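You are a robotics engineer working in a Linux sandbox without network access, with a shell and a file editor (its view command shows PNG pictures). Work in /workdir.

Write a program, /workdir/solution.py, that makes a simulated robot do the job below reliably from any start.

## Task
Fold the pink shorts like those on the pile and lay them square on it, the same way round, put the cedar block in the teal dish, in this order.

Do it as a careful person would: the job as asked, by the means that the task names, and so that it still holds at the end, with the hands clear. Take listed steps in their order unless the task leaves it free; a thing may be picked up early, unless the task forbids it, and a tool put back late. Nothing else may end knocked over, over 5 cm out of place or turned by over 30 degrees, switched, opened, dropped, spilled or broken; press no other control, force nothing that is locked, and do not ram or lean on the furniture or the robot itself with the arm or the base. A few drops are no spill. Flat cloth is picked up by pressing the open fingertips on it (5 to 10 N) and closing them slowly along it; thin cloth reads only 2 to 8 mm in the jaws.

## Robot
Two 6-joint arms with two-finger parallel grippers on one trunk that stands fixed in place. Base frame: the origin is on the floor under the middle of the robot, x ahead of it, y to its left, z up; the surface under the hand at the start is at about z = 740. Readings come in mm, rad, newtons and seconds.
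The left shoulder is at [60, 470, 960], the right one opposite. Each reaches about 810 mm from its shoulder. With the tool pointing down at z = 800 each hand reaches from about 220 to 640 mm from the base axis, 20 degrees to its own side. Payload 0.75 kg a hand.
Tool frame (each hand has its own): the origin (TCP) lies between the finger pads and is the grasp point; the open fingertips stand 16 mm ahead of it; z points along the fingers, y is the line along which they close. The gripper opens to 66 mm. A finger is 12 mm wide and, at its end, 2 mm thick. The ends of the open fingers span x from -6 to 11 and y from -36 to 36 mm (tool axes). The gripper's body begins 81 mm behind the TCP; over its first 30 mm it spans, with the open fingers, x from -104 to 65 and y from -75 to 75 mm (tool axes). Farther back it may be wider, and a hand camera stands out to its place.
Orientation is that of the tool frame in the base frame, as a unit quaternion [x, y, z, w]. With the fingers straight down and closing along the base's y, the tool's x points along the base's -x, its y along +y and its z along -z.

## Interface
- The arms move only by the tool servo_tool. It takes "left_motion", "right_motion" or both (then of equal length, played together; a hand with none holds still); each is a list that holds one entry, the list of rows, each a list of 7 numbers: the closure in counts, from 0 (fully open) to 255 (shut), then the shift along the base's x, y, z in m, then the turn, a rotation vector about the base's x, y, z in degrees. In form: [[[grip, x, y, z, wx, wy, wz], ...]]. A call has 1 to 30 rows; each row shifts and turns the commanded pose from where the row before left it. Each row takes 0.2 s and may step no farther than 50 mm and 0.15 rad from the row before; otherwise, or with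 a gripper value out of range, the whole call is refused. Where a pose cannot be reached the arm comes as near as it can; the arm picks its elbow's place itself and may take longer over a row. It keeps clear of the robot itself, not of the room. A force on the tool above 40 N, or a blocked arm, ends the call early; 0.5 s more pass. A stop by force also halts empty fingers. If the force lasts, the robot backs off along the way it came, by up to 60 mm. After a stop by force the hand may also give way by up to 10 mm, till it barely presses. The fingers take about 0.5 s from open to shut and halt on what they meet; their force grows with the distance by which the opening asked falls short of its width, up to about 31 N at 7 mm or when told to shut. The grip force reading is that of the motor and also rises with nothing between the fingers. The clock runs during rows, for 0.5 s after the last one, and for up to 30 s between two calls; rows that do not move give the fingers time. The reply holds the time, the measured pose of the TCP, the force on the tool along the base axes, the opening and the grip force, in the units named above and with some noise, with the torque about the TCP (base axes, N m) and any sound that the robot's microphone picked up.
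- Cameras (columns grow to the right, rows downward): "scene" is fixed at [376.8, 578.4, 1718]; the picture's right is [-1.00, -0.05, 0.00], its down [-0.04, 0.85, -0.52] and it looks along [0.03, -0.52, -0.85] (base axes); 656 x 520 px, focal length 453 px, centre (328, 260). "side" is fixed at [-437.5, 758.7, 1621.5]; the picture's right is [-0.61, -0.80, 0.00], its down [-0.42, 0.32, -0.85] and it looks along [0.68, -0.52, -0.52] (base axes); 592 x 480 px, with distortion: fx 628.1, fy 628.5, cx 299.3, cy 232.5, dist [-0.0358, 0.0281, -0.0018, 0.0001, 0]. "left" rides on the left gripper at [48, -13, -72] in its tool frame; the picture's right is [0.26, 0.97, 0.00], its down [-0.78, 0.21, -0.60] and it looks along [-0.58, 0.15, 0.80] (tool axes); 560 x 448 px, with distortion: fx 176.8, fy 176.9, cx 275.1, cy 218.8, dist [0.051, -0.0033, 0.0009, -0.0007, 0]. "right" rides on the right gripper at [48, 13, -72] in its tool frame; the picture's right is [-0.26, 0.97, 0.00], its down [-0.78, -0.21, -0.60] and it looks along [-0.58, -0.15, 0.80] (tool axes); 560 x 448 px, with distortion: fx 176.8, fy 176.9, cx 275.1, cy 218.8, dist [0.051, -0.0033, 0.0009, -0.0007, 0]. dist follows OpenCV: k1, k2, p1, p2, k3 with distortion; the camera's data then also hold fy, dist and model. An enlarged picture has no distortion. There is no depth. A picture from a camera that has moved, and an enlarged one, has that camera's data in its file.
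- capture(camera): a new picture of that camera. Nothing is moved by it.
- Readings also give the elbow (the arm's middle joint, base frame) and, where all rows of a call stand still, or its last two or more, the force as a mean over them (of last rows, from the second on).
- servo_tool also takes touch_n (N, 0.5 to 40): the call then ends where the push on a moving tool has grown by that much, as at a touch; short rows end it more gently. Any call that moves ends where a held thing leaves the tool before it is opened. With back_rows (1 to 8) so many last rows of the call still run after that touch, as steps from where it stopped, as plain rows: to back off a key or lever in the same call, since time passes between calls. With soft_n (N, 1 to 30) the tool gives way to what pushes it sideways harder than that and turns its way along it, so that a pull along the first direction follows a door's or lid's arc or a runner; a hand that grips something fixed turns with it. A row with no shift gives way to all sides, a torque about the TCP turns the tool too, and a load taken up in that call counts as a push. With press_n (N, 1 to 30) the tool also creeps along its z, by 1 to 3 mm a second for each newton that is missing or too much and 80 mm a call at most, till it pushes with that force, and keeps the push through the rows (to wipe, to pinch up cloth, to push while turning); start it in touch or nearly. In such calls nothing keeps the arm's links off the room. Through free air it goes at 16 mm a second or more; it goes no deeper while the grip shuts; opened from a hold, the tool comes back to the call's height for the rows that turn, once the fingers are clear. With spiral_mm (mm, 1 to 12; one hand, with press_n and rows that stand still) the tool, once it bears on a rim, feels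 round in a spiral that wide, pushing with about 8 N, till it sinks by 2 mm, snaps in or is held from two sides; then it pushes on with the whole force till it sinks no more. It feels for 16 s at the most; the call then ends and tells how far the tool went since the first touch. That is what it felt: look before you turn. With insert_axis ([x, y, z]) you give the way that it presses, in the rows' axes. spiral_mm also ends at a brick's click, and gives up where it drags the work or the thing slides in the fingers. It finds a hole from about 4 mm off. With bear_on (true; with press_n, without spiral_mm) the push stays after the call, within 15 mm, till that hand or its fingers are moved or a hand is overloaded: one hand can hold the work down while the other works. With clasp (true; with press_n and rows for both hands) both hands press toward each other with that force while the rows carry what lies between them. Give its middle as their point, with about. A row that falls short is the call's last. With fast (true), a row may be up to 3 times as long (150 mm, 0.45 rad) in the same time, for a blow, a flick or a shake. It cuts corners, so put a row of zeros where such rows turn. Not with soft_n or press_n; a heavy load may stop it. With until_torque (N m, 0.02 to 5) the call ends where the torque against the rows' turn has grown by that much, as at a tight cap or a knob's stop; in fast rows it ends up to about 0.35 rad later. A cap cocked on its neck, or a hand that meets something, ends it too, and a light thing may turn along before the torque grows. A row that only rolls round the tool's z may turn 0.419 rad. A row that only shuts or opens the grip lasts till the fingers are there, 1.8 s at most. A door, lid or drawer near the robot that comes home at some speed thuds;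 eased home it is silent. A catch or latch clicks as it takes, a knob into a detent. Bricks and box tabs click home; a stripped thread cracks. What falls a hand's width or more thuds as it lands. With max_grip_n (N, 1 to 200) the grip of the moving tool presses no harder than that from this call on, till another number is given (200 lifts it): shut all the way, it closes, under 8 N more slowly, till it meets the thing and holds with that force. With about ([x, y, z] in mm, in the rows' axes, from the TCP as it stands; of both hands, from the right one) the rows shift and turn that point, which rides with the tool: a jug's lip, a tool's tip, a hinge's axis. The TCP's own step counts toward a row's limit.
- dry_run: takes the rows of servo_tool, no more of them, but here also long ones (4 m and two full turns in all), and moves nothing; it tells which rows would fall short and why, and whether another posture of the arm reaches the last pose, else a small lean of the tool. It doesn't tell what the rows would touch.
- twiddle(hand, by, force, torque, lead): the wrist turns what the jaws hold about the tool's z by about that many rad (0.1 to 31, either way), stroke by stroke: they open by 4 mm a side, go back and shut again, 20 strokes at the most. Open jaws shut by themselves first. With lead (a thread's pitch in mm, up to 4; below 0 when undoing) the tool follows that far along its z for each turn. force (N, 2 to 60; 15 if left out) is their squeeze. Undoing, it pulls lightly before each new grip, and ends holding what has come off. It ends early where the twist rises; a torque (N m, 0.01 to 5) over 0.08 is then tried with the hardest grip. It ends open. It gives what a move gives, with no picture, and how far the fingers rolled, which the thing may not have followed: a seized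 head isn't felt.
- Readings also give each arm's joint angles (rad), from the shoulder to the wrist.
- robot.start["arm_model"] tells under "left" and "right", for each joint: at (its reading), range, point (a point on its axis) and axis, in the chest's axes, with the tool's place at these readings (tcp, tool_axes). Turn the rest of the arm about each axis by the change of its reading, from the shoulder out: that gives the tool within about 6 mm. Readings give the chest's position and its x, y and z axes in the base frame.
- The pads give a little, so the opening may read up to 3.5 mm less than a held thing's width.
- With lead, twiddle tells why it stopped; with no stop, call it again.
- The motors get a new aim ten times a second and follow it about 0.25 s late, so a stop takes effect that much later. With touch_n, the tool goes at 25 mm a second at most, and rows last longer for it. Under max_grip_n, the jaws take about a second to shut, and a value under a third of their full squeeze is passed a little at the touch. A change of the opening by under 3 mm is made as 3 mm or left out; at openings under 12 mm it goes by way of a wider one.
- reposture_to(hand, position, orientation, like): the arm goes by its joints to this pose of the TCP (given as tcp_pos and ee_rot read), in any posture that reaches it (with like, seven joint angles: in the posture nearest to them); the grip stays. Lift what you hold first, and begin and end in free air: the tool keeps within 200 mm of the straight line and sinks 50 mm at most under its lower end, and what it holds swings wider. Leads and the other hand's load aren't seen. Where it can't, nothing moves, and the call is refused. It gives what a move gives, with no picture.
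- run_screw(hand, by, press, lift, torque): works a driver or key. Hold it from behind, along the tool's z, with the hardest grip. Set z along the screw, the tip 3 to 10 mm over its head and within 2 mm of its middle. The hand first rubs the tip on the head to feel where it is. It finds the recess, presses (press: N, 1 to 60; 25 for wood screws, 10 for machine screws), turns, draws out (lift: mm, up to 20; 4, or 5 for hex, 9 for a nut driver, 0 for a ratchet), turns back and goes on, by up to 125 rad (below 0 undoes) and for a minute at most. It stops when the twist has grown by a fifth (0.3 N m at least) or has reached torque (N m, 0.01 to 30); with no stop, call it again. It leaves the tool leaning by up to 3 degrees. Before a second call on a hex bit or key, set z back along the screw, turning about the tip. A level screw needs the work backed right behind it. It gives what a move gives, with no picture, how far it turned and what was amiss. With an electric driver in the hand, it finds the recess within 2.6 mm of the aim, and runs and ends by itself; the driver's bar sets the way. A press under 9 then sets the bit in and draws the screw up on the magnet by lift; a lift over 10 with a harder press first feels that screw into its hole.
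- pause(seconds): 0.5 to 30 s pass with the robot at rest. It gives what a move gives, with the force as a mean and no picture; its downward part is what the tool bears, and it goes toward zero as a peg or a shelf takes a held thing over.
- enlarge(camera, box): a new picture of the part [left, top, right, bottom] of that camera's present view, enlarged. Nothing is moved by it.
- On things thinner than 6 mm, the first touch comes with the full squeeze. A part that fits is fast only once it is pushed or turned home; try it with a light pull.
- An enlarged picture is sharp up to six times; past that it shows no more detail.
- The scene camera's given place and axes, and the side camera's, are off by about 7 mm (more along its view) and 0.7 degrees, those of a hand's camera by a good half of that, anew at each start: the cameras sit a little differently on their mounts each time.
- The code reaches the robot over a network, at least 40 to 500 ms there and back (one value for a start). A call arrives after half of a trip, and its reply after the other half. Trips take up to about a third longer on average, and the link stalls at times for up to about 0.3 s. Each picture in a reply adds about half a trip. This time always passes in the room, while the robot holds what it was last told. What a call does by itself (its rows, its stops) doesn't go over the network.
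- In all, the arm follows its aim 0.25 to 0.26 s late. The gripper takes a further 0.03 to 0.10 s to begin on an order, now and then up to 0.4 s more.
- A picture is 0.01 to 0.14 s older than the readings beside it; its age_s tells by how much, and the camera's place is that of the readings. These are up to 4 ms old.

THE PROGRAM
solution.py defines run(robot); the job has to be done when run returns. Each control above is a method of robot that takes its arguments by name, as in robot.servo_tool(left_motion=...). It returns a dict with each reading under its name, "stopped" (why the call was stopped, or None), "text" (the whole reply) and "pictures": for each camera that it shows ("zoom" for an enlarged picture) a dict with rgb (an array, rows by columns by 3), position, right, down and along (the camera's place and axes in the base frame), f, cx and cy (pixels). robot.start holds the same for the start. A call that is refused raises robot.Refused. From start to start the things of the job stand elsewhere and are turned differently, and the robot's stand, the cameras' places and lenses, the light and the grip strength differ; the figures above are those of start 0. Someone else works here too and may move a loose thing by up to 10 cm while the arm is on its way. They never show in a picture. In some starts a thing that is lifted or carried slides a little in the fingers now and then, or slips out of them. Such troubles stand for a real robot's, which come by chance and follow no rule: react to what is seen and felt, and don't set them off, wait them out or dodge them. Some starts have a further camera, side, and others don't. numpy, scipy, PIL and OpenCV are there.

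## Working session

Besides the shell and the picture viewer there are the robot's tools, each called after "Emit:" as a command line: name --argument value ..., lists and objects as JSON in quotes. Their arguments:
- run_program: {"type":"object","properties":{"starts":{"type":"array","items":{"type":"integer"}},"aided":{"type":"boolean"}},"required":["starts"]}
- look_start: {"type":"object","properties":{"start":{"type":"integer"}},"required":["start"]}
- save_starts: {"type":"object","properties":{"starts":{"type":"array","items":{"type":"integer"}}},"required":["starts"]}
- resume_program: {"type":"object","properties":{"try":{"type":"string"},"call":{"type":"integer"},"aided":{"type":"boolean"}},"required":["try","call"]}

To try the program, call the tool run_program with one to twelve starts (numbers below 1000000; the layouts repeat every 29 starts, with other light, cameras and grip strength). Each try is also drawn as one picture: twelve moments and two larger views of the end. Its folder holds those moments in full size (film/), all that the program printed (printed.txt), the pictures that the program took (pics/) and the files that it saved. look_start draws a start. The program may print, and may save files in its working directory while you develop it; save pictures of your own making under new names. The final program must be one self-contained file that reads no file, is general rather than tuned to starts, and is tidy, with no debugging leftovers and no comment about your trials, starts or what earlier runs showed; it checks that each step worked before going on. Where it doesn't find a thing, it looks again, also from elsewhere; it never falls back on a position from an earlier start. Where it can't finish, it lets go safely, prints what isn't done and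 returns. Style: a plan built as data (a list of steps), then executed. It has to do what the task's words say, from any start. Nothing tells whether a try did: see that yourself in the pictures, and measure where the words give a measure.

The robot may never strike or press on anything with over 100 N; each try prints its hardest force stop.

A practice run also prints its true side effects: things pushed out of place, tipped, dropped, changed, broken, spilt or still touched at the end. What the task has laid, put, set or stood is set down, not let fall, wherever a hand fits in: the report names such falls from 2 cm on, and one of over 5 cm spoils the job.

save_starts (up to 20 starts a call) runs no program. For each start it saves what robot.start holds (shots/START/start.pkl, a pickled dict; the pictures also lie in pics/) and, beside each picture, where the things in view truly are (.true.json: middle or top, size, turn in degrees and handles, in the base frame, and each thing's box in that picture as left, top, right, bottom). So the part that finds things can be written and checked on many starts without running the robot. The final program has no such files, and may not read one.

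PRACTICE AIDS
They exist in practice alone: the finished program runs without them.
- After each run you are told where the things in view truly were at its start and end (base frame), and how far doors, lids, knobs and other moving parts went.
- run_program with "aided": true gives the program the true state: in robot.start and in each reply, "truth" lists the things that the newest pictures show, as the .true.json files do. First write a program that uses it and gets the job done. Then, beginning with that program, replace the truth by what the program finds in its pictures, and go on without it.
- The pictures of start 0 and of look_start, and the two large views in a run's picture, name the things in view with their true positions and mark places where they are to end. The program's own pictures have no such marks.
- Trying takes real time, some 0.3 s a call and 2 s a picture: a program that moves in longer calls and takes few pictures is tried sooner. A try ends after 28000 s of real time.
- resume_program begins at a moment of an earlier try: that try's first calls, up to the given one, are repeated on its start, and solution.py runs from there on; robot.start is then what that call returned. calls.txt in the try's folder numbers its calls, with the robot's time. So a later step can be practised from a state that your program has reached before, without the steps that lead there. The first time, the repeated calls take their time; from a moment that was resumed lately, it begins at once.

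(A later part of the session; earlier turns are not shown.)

```bash
cd /workdir/dev; sed -n 321,615p p3.py
```

```text
            raise Failed("the cross line of the shorts is out of reach")
        self.holds = np.where(empty, line.local([arms.tip(hand) for hand in HANDS])[:, 1] + [-1.5, 1.5], self.holds)
        arms.move(self.on_cross_line(785), step=25)
        note("snap", "test2")
        return arms.holding(HANDS, self.least_hold)

    def loosen(self):
        """Lower the cross line again; a hand that holds too little lets go, to pinch farther in."""
        arms = self.arms
        weak = [not arms.holding([hand], self.least_hold) for hand in HANDS]
        arms.move(self.on_cross_line(CLOTH + 2), step=25)
        arms.grip(compress(HANDS, weak), OPEN)
        arms.move(arms.lifted(compress(HANDS, weak), 60 * UP))
        self.holds = self.holds + np.multiply(weak, [-14, 14])
        self.least_hold -= 1.2

    def raise_across(self):
        """Lift the cross line till both ends of the shorts hang down from it."""
        self.arms.move(self.on_cross_line(800), self.on_cross_line(1090 - RIDGE, 25), step=35)
        self.target, self.short = self.pile, STANDOFF
        self.holds = self.holds + (PILE_SIZE[1] - self.fold_edge.max()) / 2 + 1
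        if not self.arms.holding(HANDS):
            raise Failed("the shorts slipped from the fingers")
        return True

    def over_pile(self, ahead, height, pitch, left_higher=0.0, opening=0.0):
        """The waypoint with the hands this far ahead of the end of their way, and this high over the pile."""
        tips = self.target.at(LET_GO + self.short + ahead, self.holds, PILE_TOP + height) + np.outer([left_higher, 0], UP)
        return {hand: (*point, opening) for hand, point in self.across(self.target, tips, pitch).items()}

    def way_left(self, frame):
        return frame.local([self.arms.tip(hand) for hand in HANDS])[:, 0] - LET_GO

    def scan_side(self, scene, colour, side, stretch, heights):
        """Strips that run outward over one side of the pile: their places along it, and what the picture shows on them."""
        frame, half = Frame(self.pile.x, self.pile.y, self.pile.yaw + side), PILE_SIZE[abs(side) // 90 % 2] / 2
        z = PILE_TOP + np.interp(frame.local(scene.place)[0] - half, (-60, 60), heights)
        strips = np.arange(*stretch, 3)
        return strips, evidence([scene], frame.at(*np.meshgrid(half + OUTWARD, strips), z), colour)

    def follow_pile(self):
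        """Allow for it if the shorts have dragged the top of the pile along."""
        blue = self.scan_side(self.eyes.look(())[0], "blue", 180, (-140, 111), (-2, -15))[1][:, OUTWARD > -35].cumsum(1)
        ends = OUTWARD[OUTWARD > -35][blue.argmax(1)][blue.max(1) > 12] + 4
        if len(ends) >= 8 and np.median(ends) > 11:
            dragged = 0.85 * np.median(ends)
            note("n:", f"dragged {dragged:.0f};")
            self.pile = Frame(*self.pile.at(-dragged, 0)[:2], self.pile.yaw)
            self.pile_home = Frame(*self.pile_home.at(-dragged / 2, 0)[:2], self.pile_home.yaw)

    def see_offset(self):
        """The shift along u and v and the turn (rad) by which the held shorts lie off the pile.

        Their near edge is hidden, but the hands that hold it tell where it is.
        """
        scene = self.eyes.look(())[0]
        rows = [(1, 0, -v, way + 2) for v, way in zip(self.holds, self.way_left(self.pile))] + [(0, 0.5, 0, 0)]
        for side, stretch, heights, weight in EDGES:
            strips, seen = self.scan_side(scene, "pink", side, stretch, heights)
            ends = seen.cumsum(1).argmax(1)
            in_sight = np.mean([(strip[end + 6:end + 36] < 0).any() for strip, end in zip(seen, ends)])
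            best = np.argsort(ends)[-2]
            if in_sight > 0.6 or OUTWARD[ends[best]] > 0:
                rows.append(weight * np.array([*turn(side).apply([1, 0, 0])[:2], -strips[best], OUTWARD[ends[best]] + 4]))
        rows = np.array(rows)
        note("n:", f"off {rows[:, 3].round().astype(int) - 4}")
        return np.linalg.lstsq(rows[:, :3], rows[:, 3], rcond=None)[0]

    def lay_on_pile(self):
        """Draw the hanging shorts over the pile from its far edge, and pull them on till they lie on it."""
        arms, over = self.arms, self.over_pile
        arms.move(*(over(*point) for point in LAYING[:2]), step=35)
        note("snap", "hang2")
        arms.move(*(over(*point) for point in LAYING[2:]), step=30)
        if not arms.holding(HANDS):
            raise Failed("the shorts slipped from the fingers")
        self.follow_pile()
        for pulls_left in range(7, -1, -1):
            ahead, left, angle = self.offset = self.see_offset()
            note("n:", f"o {ahead:.0f} {left:.0f} {np.degrees(angle):.1f};")
            lacks = np.clip(np.minimum(ahead - angle * self.holds, self.way_left(self.pile) + 18), 0, 14)
            if lacks.max() < 3 or not pulls_left:
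                break
            self.short = self.short - lacks
            arms.move(over(*LAYING[-1]), step=12)
        note("n:", f"pulled {-self.short.round()} left {self.way_left(self.pile).round()} aside {left:.0f};")
        note("snap", "laid2")
        self.short = self.way_left(self.target)
        return max(abs(ahead), abs(left)) + 100 * abs(angle) < self.tolerances.pop(0)

    def take_back(self):
        """Peel the shorts off the pile again, and shift the way of the hands by as much as they lay off."""
        self.arms.move(*(self.over_pile(*point) for point in LAYING[-2::-1]), step=30)
        ahead, left, angle = 0.9 * self.offset
        self.target = Frame(*self.target.at(-ahead, -left)[:2], self.target.yaw - np.degrees(angle))
        self.short = self.short + STANDOFF

    def let_go(self):
        """Open the fingers, draw them out of the fold and pat it flat."""
        arms, over = self.arms, self.over_pile
        arms.move(over(0, 22, 10), over(0, 22, 10, 0, 20))
        back = np.clip((300 - min(arms.tip(hand)[0] for hand in HANDS)) / 3, 0, 16)     # keeps the hands off the trunk
        arms.move(over(-14, 26, 7, 12, OPEN), over(-22, 46, 2, 20, OPEN), over(-40, 70, -2 - back / 2, 20, OPEN), step=10)
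        arms.move(over(-52, 52 + back / 2, -6 - back, 14, OPEN), over(-52, 15 + back / 2, -6 - back, 0, OPEN), step=20)
        arms.move({**arms.lifted([LEFT], [0, 20, 100]), **arms.lifted([RIGHT], 100 * UP)})
        return True

    def see_packet(self):
        """Trace the outline of the folded shorts: it tells how they lie, and from now on where the pile is."""
        pile = self.pile
        self.arms.travel({LEFT: HOME[LEFT], RIGHT: (np.array([pile.x - 45, pile.y + 10, 1100.0]), attitude(4, -3), OPEN)})
        note("snap", "end")
        pictures, top = self.eyes.look([RIGHT]), PILE_TOP + 14
        rays = [Frame(pile.x, pile.y, angle) for angle in range(360, 0, -6)]
        corners = pile.local([ray.at(0, pink_extent(pictures, ray, np.arange(-4, 5, 2), np.arange(70.0, 270.0), top)) for ray in rays])
        self.pile_shape = Shape("pink", raised(corners, top - TABLE), top - TABLE - 6, PILE.yaws)
        beyond = np.array([corners.max(0), -corners.min(0)]) - PILE_SIZE / 2
        note("n:", f"beyond {beyond.round().ravel()};")
        if beyond.max() > 15 or beyond.min() < -25:
            print(f"The folded shorts seem to lie up to {np.abs(beyond).max():.0f} mm off the pile's edges.")
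        return beyond.min() > -70

    # ---- the block

    def look_for(self, shape, hand, near=None, here=False):
        """Find a small thing with this hand's camera, from above where it was last seen or else from the hand's side."""
        side = np.sign(SHOULDER[hand][1])
        views = [(470, 400 * side, 1020), (430, 150 * side, 1050), (480, 560 * side, 980)]
        first = [self.arms.aim(hand)[0]] if here else [] if near is None else [(min(near[0] - 60, 520), near[1], 960)]
        for view in first + views:
            self.arms.travel({hand: reachable(hand, np.array(view, float), attitude())})
            pose = self.eyes.find(shape, self.eyes.look([hand]))
            if pose is not None:
                return pose
        raise Failed(f"the {shape.colour} thing is not to be seen")

    @staticmethod
    def block_grasp(hand, block, least_lean):
        """The fingertips' spot, yaw and lean for the best grip on the block: across its width, else along its length."""
        turns = np.concatenate([np.arange(-32, 33, 8), 90 + np.arange(-6, 7, 6)])
        turns, leans, short = np.reshape(np.meshgrid(np.append(turns, turns + 180), np.arange(least_lean, 49, 3.0), [0, 12]), (3, -1))
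        yaws = (block[2] + turns + 180) % 360 - 180
        tools = np.array([attitude(yaw, lean).as_matrix() for yaw, lean in zip(yaws, leans)])
        ahead = np.stack([np.cos(np.radians(yaws)), np.sin(np.radians(yaws)), 0 * yaws], -1)
        spots = at_height(block, TABLE + 8) + (leans / 10 - short)[:, None] * ahead
        space = np.minimum(room(hand, spots, tools), room(hand, spots + 60 * UP, tools))
        askew, lengthwise = np.abs((turns + 45) % 90 - 45), np.abs(turns % 180 - 90) < 45
        cost = np.maximum(leans, 2 * leans - 36) + 1.5 * askew + 90 * lengthwise + 3 * short + 3 * np.maximum(0, 8 - space)
        cost[(space < -14) | (np.abs(yaws - heading(block[:2] - SHOULDER[hand][:2])) > 110)] = np.inf
        best = cost.argmin()
        if np.isinf(cost[best]):
            raise Failed("the block is out of reach")
        return spots[best], yaws[best], leans[best]

    @staticmethod
    def pointing(hand, spot, least_lean=0.0):
        """The yaw and lean with which this hand reaches out to a spot on the table."""
        yaw, tip = heading(spot[:2] - SHOULDER[hand][:2]), at_height(spot, TABLE + 30)
        return yaw, next((lean for lean in np.arange(least_lean, 49, 3) if room(hand, tip, attitude(yaw, lean).as_matrix()) > 8), 48)

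    def hover(self, hand, shape, pose, tool, height=110):
        """Bring the hand over a small thing and look again; returns where it is now, or None if it has been moved."""
        tip = at_height(pose, TABLE + height) + 60 * tool.apply(-UP) * [1, 1, 0]
        self.arms.move({hand: (tip, tool)})
        pictures = self.eyes.look([hand])
        seen = self.eyes.find(shape, pictures, near=(*pose[:2], 160))
        if seen is None or np.linalg.norm(seen[:2] - pose[:2]) > 25:
            return None
        self.eyes.correct_hands(pictures)
        return seen

    def take_block(self, hand, block, least_lean):
        """Grip the block; returns the lean of the hand if it holds it, else None."""
        arms = self.arms
        arms.grip([hand], OPEN)
        _, first_yaw, lean = self.block_grasp(hand, block, least_lean)
        block = self.hover(hand, BLOCK, block, attitude(first_yaw, lean))
        if block is None:
            return None
        spot, yaw, lean = self.block_grasp(hand, block, least_lean)
        tool = attitude(yaw, lean)
        if abs(yaw - first_yaw) > 30 and self.hover(hand, BLOCK, block, tool) is None:
            return None
        spot = spot + tool.apply([0, (0, 3, -3)[self.misses % 3], 0])
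        above = {hand: (spot + 32 * UP, tool)}
        arms.move({hand: (spot + 80 * UP, tool)}, above)
        lower = arms.settle(above)[hand][0] - (32 + 0.5 * (arms.tip(hand)[2] - above[hand][0][2])) * UP
        if arms.move({hand: (lower, tool)}, step=12) and TABLE + 15 < arms.tip(hand)[2] < TABLE + 22:
            arms.move(arms.shifted([hand], -min(arms.tip(hand)[2] - spot[2], 14) * UP), step=12)
        if arms.tip(hand)[2] < TABLE + 18:
            if arms.grip([hand], 0.0, max_grip_n=25) and arms.holding([hand], 16):
                self.held_at = arms.tip(hand)[2] - TABLE
                return lean
        self.misses += 1
        arms.grip([hand], OPEN)
        arms.move(arms.shifted([hand], 90 * UP))
        return None

    def set_block(self, hand, spot, tool):
        """Set the block down on the spot, unless it slips out on the way there."""
        arms = self.arms
        above = {hand: (spot + (self.held_at + 35) * UP + 6 * tool.apply(UP) * [1, 1, 0], tool)}
        arrived = arms.holding([hand], 16) and (arms.move(above) or arms.holding([hand], 16) and arms.move(above, step=20))
        if not arms.holding([hand], 16):
            arms.move(arms.lifted([hand], 60 * UP))
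            return
        if not arrived:
            raise Failed("the block cannot be brought to its place")
        arms.move({hand: (arms.settle(above)[hand][0] - 37 * UP, tool)}, step=12)
        opening = min(OPEN, max(54, arms.width(hand) + 16))
        if not arms.grip([hand], opening):
            arms.grip([hand], opening)
        arms.move(arms.shifted([hand], 60 * UP - 40 * tool.apply(UP)))

    def deliver_block(self):
        """The right hand brings the block to the middle of the table, the left one takes it on to the dish."""
        arms, block = self.arms, None
        for _ in range(8):
            hand = RIGHT if block is None or block[1] < -130 else LEFT
            arms.travel({other: HOME[other] for other in HANDS if other != hand})
            block = self.look_for(BLOCK, hand, block)
            if np.abs(Frame(*self.dish).local(block)).max() < 38:
                return True
            if hand != (RIGHT if block[1] < -130 else LEFT):
                continue
            lean = self.take_block(hand, block, 15.0 if hand == RIGHT else self.pointing(LEFT, self.dish)[1])
            if lean is None:
                continue
            arms.move(arms.shifted([hand], 50 * UP))
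            if hand == RIGHT:
                corner = self.pile.at(PILE_SIZE[0] / 2 + 55, PILE_SIZE[1] / 2 + 55, TABLE + 58)
                if block[1] < corner[1] and arms.holding([hand], 16):
                    tool = attitude(self.pointing(hand, corner)[0], min(lean, 24))
                    arms.move({hand: (corner, within_reach(hand, corner, tool, turn(25).apply([0, 1, 0]), UP))})
                spot, tool = at_height(RELAY, TABLE), attitude(88, lean)
            else:
                if arms.holding([hand], 16):
                    dish = self.hover(hand, DISH, self.dish, attitude(*self.pointing(hand, self.dish, min(lean, 24))), 60)
                    self.dish = self.look_for(DISH, hand, self.dish) if dish is None else dish
                spot, tool = at_height(self.dish, TABLE + 4), attitude(*self.pointing(hand, self.dish, lean))
            self.set_block(hand, spot, tool)
            block = arms.tip(hand)
        return False

    # ---- ending

    def clear_hands(self):
        """Lower what is still held, let go of it, and take the hands away."""
        arms = self.arms
        full = [hand for hand in HANDS if arms.opening[hand] == 0 and arms.holding([hand])]
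        if full:
            arms.move({hand: reachable(hand, at_height(arms.aim(hand)[0], TABLE + 12), arms.aim(hand)[1]) for hand in full}, touch_n=25)
            arms.grip(full, OPEN)
        arms.move({hand: arms.lifted([hand], max(0, 900 - arms.tip(hand)[2]) * UP)[hand] for hand in HANDS})
        arms.travel(HOME)


def run(robot):
    job = Job(robot)
    note("job", job)
    plan = [    # what is to be done, the step that does it and checks it, and what is done before it is tried again
        ("find the shorts and the dish", job.survey, [job.change_viewpoint]),
        ("slide the shorts within reach of both hands", job.centre_shorts, []),
        ("bring the legs together", job.join_legs, [job.see_flat]),
        ("take the shorts by their middle line", job.take_middle, [job.spread_legs, job.join_legs]),
        ("fold the shorts in half", job.halve, []),
        ("find the halved shorts", job.see_halved, [job.change_viewpoint]),
        ("slide the pile within reach of both hands", job.fetch_pile, []),
        ("find the cross line of the shorts", job.see_cross_line, []),
        ("measure the pile", job.measure_pile, []),
        ("take the shorts by their cross line", job.take_across, [job.loosen]),
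        ("fold the shorts across", job.raise_across, []),
        ("lay the shorts square on the pile", job.lay_on_pile, [job.take_back]),
        ("let go of the shorts", job.let_go, []),
        ("check the folded shorts", job.see_packet, []),
        ("slide the pile back to its place", job.return_pile, []),
        ("put the block in the dish", job.deliver_block, []),
    ]
    try:
        while plan:
            _, step, remedies = plan[0]
            note("step", step.__name__)
            for tries_left in (2, 1, 0):
                if step():
                    break
                if not tries_left:
                    raise Failed("three tries did not do it")
                for remedy in remedies:
                    remedy()
            plan.pop(0)
        note("snap", "final")
    except (Failed, robot.Refused) as trouble:
        print(f"Stopped: {trouble}. Not done: " + "; ".join(name for name, _, _ in plan))
        note("snap", "failed")
    job.clear_hands()
```

```bash
cd /workdir/dev; cat harness.py mk.sh fin.sh kin2.py kin4.py
```

```text
"""logging only"""
import os,sys,time,pickle,numpy as np,json
START=int(os.getcwd().split('start')[-1].split('_')[0])
LOG=open('log.txt','w'); T0=time.time(); truth={}; ST={}
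def log(*a): LOG.write(' '.join(map(str,a))+'\n'); LOG.flush()
def I(a,n=0): return str((np.round(np.array(a,float),n) if n else np.round(np.array(a,float)).astype(int)).tolist()).replace(' ','')
class Wrap:
    def __init__(s,r): s._r=r; s.start=r.start; s.Refused=r.Refused; s.n=0; s.take(r.start)
    def take(s,r):
        for t in r.get('truth') or []: truth.setdefault(t['name'],{}).update(t)
    def __getattr__(s,k):
        f=getattr(s._r,k)
        def call(**kw):
            r=f(**kw); s.n+=1; s.take(r)
            if k=='servo_tool':
                a=ST['job'].arms; fr=sys._getframe(1)
                while fr.f_code.co_name in('move','grip','<genexpr>'): fr=fr.f_back
                o=[]
                for h in('left','right'):
                    if h+'_motion' in kw:
                        from scipy.spatial.transform import Rotation as R
                        tip=np.array(r[h+'_tcp_pos'])+R.from_quat(r[h+'_ee_rot']).apply([0,0,16])
                        Q=R.from_quat(r[h+'_ee_rot']); o.append(f"{h[0]}{I(tip+a.offset[h])} e{I(tip-a.sent[h][0])} F{I(r[h+'_contact_force'])} w={r[h+'_grip_width']} g={r[h+'_grasp_force']} M{I(r[h+'_torque'],2)} a{I((Q*a.sent[h][1].inv()).as_rotvec(degrees=True),1)} tilt={np.degrees(np.arcsin((a.skew[h]*Q).apply([0,1,0])[2])):.1f}")
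                x=' | '.join(l[:200] for l in r['text'].split('\n') if ': [' not in l and not l.startswith(('t:','left_g','right_g','stopped','stops so')))
                log(s.n,f"{fr.f_code.co_name}:{fr.f_lineno} t={r['t']}",*o,('!! '+(r['stopped'] or '')[:80]+x) if r['stopped'] or x else '')
            return r
        return call
def install(m,robot):
    w=Wrap(robot); names={id(v):k for k,v in vars(m).items() if type(v).__name__=='Shape'}
    def note(kind,*a):
        if kind=='job': ST['job']=a[0]
        elif kind=='find':
            shape,pose,match,share,P=a; e=ST['job'].eyes.errors; n=names.get(id(shape),'PACKET'); t=''
            tn={'PILE':'folded blue shorts','PACKET':'folded blue shorts','BLOCK':'cedar block','DISH':'teal dish'}.get(n)
            if tn and 'centre' in truth.get(tn,{}): t='err'+I([*(pose[:2]-truth[tn]['centre'][:2]),(pose[2]-truth[tn]['yaw']+45)%90-45],1)
            log(' FIND',n,I(pose,1),t,round(float(match),2),round(float(share),2),*[p.camera[0]+I(p.error-e[p.camera],1)+'off'+I(p.error[3:]) for p in P if p.camera in('left','right')])
        elif kind=='snap':
            for c in ('scene',)+(('right',) if a[0] in('end','test','failed','test2','hang2','pressed','shut') else ()): w.capture(camera=c)
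            t=truth.get('pink shorts')
            if t:
                log(' SNAP',a[0],w.n,I(t['own_corners']),I(t['neck']),t['top_z'])
                b=truth.get('folded blue shorts')
                if a[0] in('end','hang2','laid2','final') and b:
                    F=m.Frame(*b['centre'][:2],b['yaw']+90); P=np.array(t['own_corners']+[t['neck']]); q=F.local(P)+[139,-158.5]
                    log(' RESULT',a[0],'HR,HL,WL,WR,S',I(np.c_[q,P[:,2]-772]),t['top_z']-772,'C'+I(F.local(np.array(t['corners']))+[139,-158.5]),'pile',I(b['centre'][:2]),b['yaw']+90)
            pickle.dump((ST['job'].eyes.errors,truth,ST['job'].pile),open('state.pkl','wb')) if 0 else None
            json.dump(dict(errors={k:v.tolist() for k,v in ST['job'].eyes.errors.items()},truth=truth,pile=ST['job'].pile and [ST['job'].pile.x,ST['job'].pile.y,ST['job'].pile.yaw]),open('state.json','w'))
        elif kind=='truth':
            w.capture(camera='scene'); t=truth['pink shorts']; return np.array(t['own_corners']+[t['neck']])
        elif kind=='step':
            log('STEP',a[0],f'W={time.time()-T0:.0f}')
            if a[0]=='centre_shorts':
                j=ST['job']; t=truth.get('pink shorts')
                log(' CAL',I(j.shorts,1),t and I(j.shorts[:2]-t['neck'][:2]),*[k+I(v,1) for k,v in j.eyes.errors.items()],I(list(j.arms.offset.values())))
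            if a[0]=='fetch_pile': note('snap','halved')
        else: log(' '+kind,*[I(x,1) if not isinstance(x,str) else x for x in a])
    m.note=note; m.print=lambda *a:(log('PRINT',*a),print(*a))
    return w
#!/bin/bash
# builds a practice solution.py from the parts; $1 = python text that may set SPOIL / NOSIDE per START
cd /workdir; n=$(date +%s); cat dev/p1.py dev/p2.py dev/p3.py > dev/sol.py; mkdir -p dev/built; cp dev/sol.py dev/built/sol$n.py
cat > solution.py <<G
import sys; sys.path[:0]=['/workdir/dev','/workdir/dev/built']
import harness, sol$n as m
def run(robot):
    START=harness.START; SPOIL=0; NOSIDE=False
    ${1:-pass}
    harness.log('T',SPOIL,NOSIDE)
    w=harness.install(m,robot)
    if NOSIDE: w.start=dict(w.start,pictures={k:v for k,v in w.start['pictures'].items() if k!='side'})
    if SPOIL:
        f=m.Job.middle_spots; n=[0]
        def g(near,far):
            n[0]+=1
            return f(near+[0,SPOIL*(n[0]==2),0],far)
        m.Job.middle_spots=staticmethod(g)
    m.run(w)
G
python3 -c "import sys; sys.path.insert(0,'dev'); import sol"
#!/bin/bash
# builds the self-contained solution.py
cd /workdir; python3 - <<'P'
import re
s=open('dev/p0.py').read()+''.join(open(f'dev/p{i}.py').read() for i in (1,2,3))
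s=s.replace('def note(*args):\n    pass\n\n\n','').replace('def note(*args):\n    pass\n\n','\n')
s=''.join(l for l in s.splitlines(True) if not re.match(r'\s*note\(',l))
s=re.sub(r'\n{4,}','\n\n\n',s)
assert 'note(' not in s
open('solution.py','w').write(s); open('dev/final.py','w').write(s)
P
python3 -m pyflakes solution.py 2>/dev/null; python3 -c "import solution"; wc solution.py; rm -rf __pycache__
import sys,pickle,re,json,numpy as np
sys.path.insert(0,'/workdir/dev')
from sol import *
np.set_printoptions(precision=1,suppress=True,linewidth=200)
R=pickle.load(open('/workdir/dev/kin.pkl','rb'))
def jac(h,tip,T):
    along=T[:,2]; w=tip-WRIST_TO_TIP*along-SHOULDER[h]; span=np.linalg.norm(w); sw=np.arctan2(w[1],w[0])
    drop=np.arccos(w[2]/span)-np.arccos(np.clip((UPPER_ARM**2+span**2-FOREARM**2)/(2*UPPER_ARM*span),-1,1))
    el=UPPER_ARM*np.array([np.sin(drop)*np.cos(sw),np.sin(drop)*np.sin(sw),np.cos(drop)]); fo=(w-el)/np.linalg.norm(w-el); side=np.array([-np.sin(sw),np.cos(sw),0]); hi=np.cross(fo,along); hi/=np.linalg.norm(hi)
    A=np.array([UP,side,side,fo,hi,along]); P=np.array([0*w,0*w,el,w,w,w])+SHOULDER[h]
    J=np.c_[A,np.cross(A,tip-P)*np.pi/180].T
    masses=[(SHOULDER[h]+el/2,.6,1),(SHOULDER[h]+(el+w)/2,.5,2),(tip-110*along,1.,5)]
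    tau=np.array([sum(m*np.cross(c-P[i],-UP)@A[i] for c,m,k in masses if k>=i) for i in range(6)])/500
    return J,tau
def mount(h,tip,T):
    s=1 if h=='left' else -1; cam=T@[48,-13*s,-88]
    return np.c_[np.r_[T,np.cross(T.T,-cam).T*np.pi/180],np.r_[np.zeros((3,3)),T]]
if __name__=='__main__':
    SJ=np.array([2,2,2,3,3,3.]); SM=np.array([.3,.3,.3,2.5,2.5,3]); out=[]
    for d,O in R.items():
        for h in HANDS:
            H=np.diag(np.r_[SJ,SM]**-2.); b=np.zeros(12); OO=[o for o in O if o['h']==h and o['share']>.3]
            for o in OO:
                J=np.c_[jac(h,o['tip'],o['T'])[0],mount(h,o['tip'],o['T'])]; C=np.linalg.inv(o['info']+np.diag(np.repeat([4.,15.],3)**-2.))+np.diag(np.repeat([.3,1.5],3)**2); o['J'],o['W']=J,np.linalg.inv(C)
                H+=J.T@o['W']@J; b+=J.T@o['W']@o['e']
            x=np.linalg.solve(H,b); out.append((int(d.split('start')[1])%29,h,d.split('/')[-1],x,[(o['tag'],o['e']-o['J']@x,o['W']) for o in OO]))
    out.sort(key=lambda t:t[:3])
    for l,h,n,x,res in out:
        if l in(13,15,26,9,6): print(l,h,n,x,'chi',np.array([r@W@r for _,r,W in res]))
    for h in HANDS:
        X=np.array([o[3] for o in out if o[1]==h]); print(h,'mean',X.mean(0),'sd',X.std(0)); print((np.corrcoef(X[:,:6].T)*100).round().astype(int))
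        for tag in('start','survey','fetch_pile','measure_pile'):
            r=np.array([r for o in out if o[1]==h for t,r,W in o[4] if t==tag])
            if len(r): print(h,tag,r.mean(0),r.std(0))
import io,contextlib
with contextlib.redirect_stdout(io.StringIO()):
    from wd5 import *
from kin2 import *
G=[]
for i,n in enumerate(N):
    r,s=n.split('/'); d=f'/workdir/runs/{r}_start{s}'; L=open(d+'/log.txt').read(); T=L[L.index('STEP take_across'):]; pose=json.loads(re.findall(r'FIND HALVED (\S+)',L)[-1]); F=Frame(pose[0],pose[1],pose[2]+D['slant'][i]); g=dict(F=F)
    m=re.search(r'STEP measure_pile.*?FIND PILE (\S+) \S+ \S+ \S+ l(\[\S+?\])off(\S+) r(\[\S+?\])off(\S+)',L,re.S); E=json.load(open(d+'/state.json'))['errors']; M=L[L.index('STEP take_middle'):]; Cn=L[L.index('STEP centre_shorts'):]; Jn=L[L.index('STEP join_legs'):]
    last=lambda T,h,end:np.array(json.loads(re.findall(rf' {h[0]}(\[\S+\]) e',T[:T.index(end)])[-1]),float)
    for h,tool,k,mid in((LEFT,attitude(F.yaw-90,36),2,turn(-8)*attitude(5,42)),(RIGHT,attitude(F.yaw+90,8),4,attitude(5,-5))):
        sv=np.array([330,210 if h==LEFT else -210,1060.]); tip=last(T,h,'SNAP pressed'); t2=last(M,h,'SNAP pressed')
        t3=np.array(json.loads(re.findall(rf'press:.* {h[0]}(\[\S+\]) e',Cn[:Cn.index('STEP join')])[-1]),float); t4=np.array(json.loads(re.findall(rf'press:.* {h[0]}(\[\S+\]) e',Jn[:Jn.index('STEP take_middle')])[-1]),float)
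        g[h]=dict(cal=np.array(E[h]),used=np.array(E[h])+json.loads(m[k]),Js=jac(h,sv,attitude().as_matrix())[0],Jc=jac(h,tip,tool.as_matrix())[0],z=[tip[2],t2[2],t3[2],t4[2]],Jz=[jac(h,t,a.as_matrix())[0][5] for t,a in((tip,tool),(t2,mid),(t3,inward(t3,0)),(t4,inward(t4,5)))])
    G.append(g)
def prior(h,nom,small):
    J=jac(h,np.array(nom,float)*[1,1 if h==LEFT else -1,1],attitude().as_matrix())[0][3:]; B=np.r_[-np.linalg.solve(J[:,:3],J[:,3:]),np.eye(3)]
    return B@B.T*2.3**2+np.eye(6)*small**2
def est(g,h,P):
    J=g[h]['Js']; return P@J.T@np.linalg.solve(J@P@J.T+np.diag(np.repeat([.6,5],3)**2),g[h]['cal'])
def zres(nom,small):
    o=[]
    for h in HANDS:
        P=prior(h,nom,small); o.append(np.array([g[h]['z']+np.array(g[h]['Jz'])@est(g,h,P) for g in G]))
    return np.array(o)
if __name__=='__main__':
    print('raw',[np.std([g[h]['z'] for g in G],0) for h in HANDS])
    S=sorted(((zres((x,yy,z),.1).std(1)**2).mean()**.5,x,yy,z) for x in(250,330,400,470) for yy in(100,200,300,470) for z in(740,820,900,1000,1060))
    print(*S[:6],sep='\n'); nom=S[0][1:]; Z=zres(nom,.1); print(Z.mean(1),Z.std(1))
    for h in HANDS:
        P=prior(h,nom,.1); e=np.array([g[h]['Jc']@est(g,h,P)-g[h]['used']*[1,1,1,1,1,0] for g in G]); u=np.array([g['F'].u for g in G]); v=np.array([g['F'].v for g in G]); k=h[0]
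        for name,val in dict(pz=e[:,5],ptilt=(e[:,:3]*v).sum(1),pu=(e[:,3:]*u).sum(1),pv=(e[:,3:]*v).sum(1),pyaw=e[:,2]).items():
            D[k+name]=val; print(f'{k+name:6} {val.mean():6.1f} sd {val.std():4.1f} y {C(y,val):5} gS {C(D["gS"],val):5} gW-gH {C(D["gW"]-D["gH"],val):5} zS {C(D["zS"],val):5}')
    D['tang']=D['angp']-np.degrees((D['lpu']-D['rpu'])/D['span']); print('tang',D['tang'].mean(),D['tang'].std())
    for ks in(('tang',),('tang','fe0'),('tang','fe0','Hv'),('tang','fe0','lptilt','rptilt'),('lpu','rpu','lptilt','rptilt','fe0','angp')): print(fit(ks))
```

```bash
cd /workdir; for r in 033 034 035 036 037 038 039; do for d in runs/${r}_start*; do s=${d##*start}; echo -n "$s($((s%29))):"; grep -o "retreat \[[^]]*\]" $d/log.txt | sed 's/retreat //' | tr -d '\n'; echo -n "  "; done; echo; done; ls dev
```

```text
11(11):[56 68]  16(16):[44 74]  29(0):[62 58]  34(5):[62 68]  38(9):[70 84]  39(10):[ 8 90]  40(11):[58 74]  42(13):[50 74]  45(16):[60 78]  49(20):[-44  86][38  2]  62(4):[ 0 96][72 50]  65(7):[84 26][72 56]  
103(16):  132(16):  15(15):  16(16):  17(17):  19(19):  21(21):  4(4):  45(16):  48(19):  74(16):  77(19):  
10(10):[66 66]  21(21):[58 70]  49(20):[26 84]  
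10(10):[58 68]  114(27):[56 44]  16(16):[50 70]  21(21):[54 58]  3(3):[60 56]  34(5):[68 64]  40(11):[62 76]  49(20):[18 78]  80(22):[60 70]  83(25):[56 62]  89(2):[ 6 68]  93(6):[56 52]  
100(13):[135  68]  106(19):[68 46]  108(21):[122  71]  131(15):[53 63]  132(16):[112  75]  136(20):[79 81]  142(26):[55 78]  145(0):[59 69]  58(0):[107  72]  63(5):[61 80]  74(16):[63 82]  78(20):[113  70]  
12(12):[53 71]  129(13):[70 70]  14(14):[109  78]  161(16):[57 75]  165(20):[88 71]  2(2):[45 52]  44(15):[98 80]  55(26):[64 56]  6(6):[68 71]  87(0):[51 66]  9(9):[72 79]  92(5):[107  72]  
129(13):[70 74]  14(14):[112  79]  200(26):[65 68]  203(0):[40 52]  216(13):[63 74]  218(15):[100  73]  223(20):[67 83]  229(26):[61 79]  44(15):[185  27][88 47]  55(26):[65 61]  6(6):[-1 69][73 78]  9(9):[63 77]  
__pycache__
bd.py
built
cal.py
cal28.pkl
cal3.pkl
cal40.pkl
cal7.pkl
calrun.py
e1.py
edge.py
exp008.py
exp012.py
exp013.py
fin.sh
final.py
fitj.py
fitv.py
foldgeo.py
geo.py
halve.pkl
halve2.py
halvefit.py
harness.py
hfit.py
hs.py
hv.py
iron.py
kin.pkl
kin1.py
kin2.py
kin3.py
kin4.py
le.py
leg.pkl
leg2.py
legtest.py
lg.sh
lib.py
lj.py
lj2.py
lm.py
m0.png
m1.png
m2.png
m3.png
mk.sh
mkx.sh
mock.py
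mont.py
mv.py
p0.py
p1.py
p1_026.py
p2.py
p2_021.py
p2_023.py
p2_025.py
p2_026.py
p2_032.py
p2_033.py
p2_037.py
p2_038.py
p3.py
p3_019.py
p3_021.py
p3_023.py
p3_025.py
p3_026.py
p3_032.py
p3_033.py
p3_037.py
p3_038.py
pin.py
pin2.py
po.py
po2.py
po3.py
post.pkl
post.py
ps.py
pv.py
pz.py
refit.pkl
refit.py
refsum.py
refv.py
res.py
rl.py
rt.py
s2.sh
s3.sh
slit.py
sol.py
sol026.py
sq.py
stat.py
sum.py
t1.py
t2.py
t3.py
t4.py
tab.py
tv.py
v.png
v1.png
vis.py
wd.npy
wd.py
wd2.py
wd3.py
wd4.py
wd5.py
```

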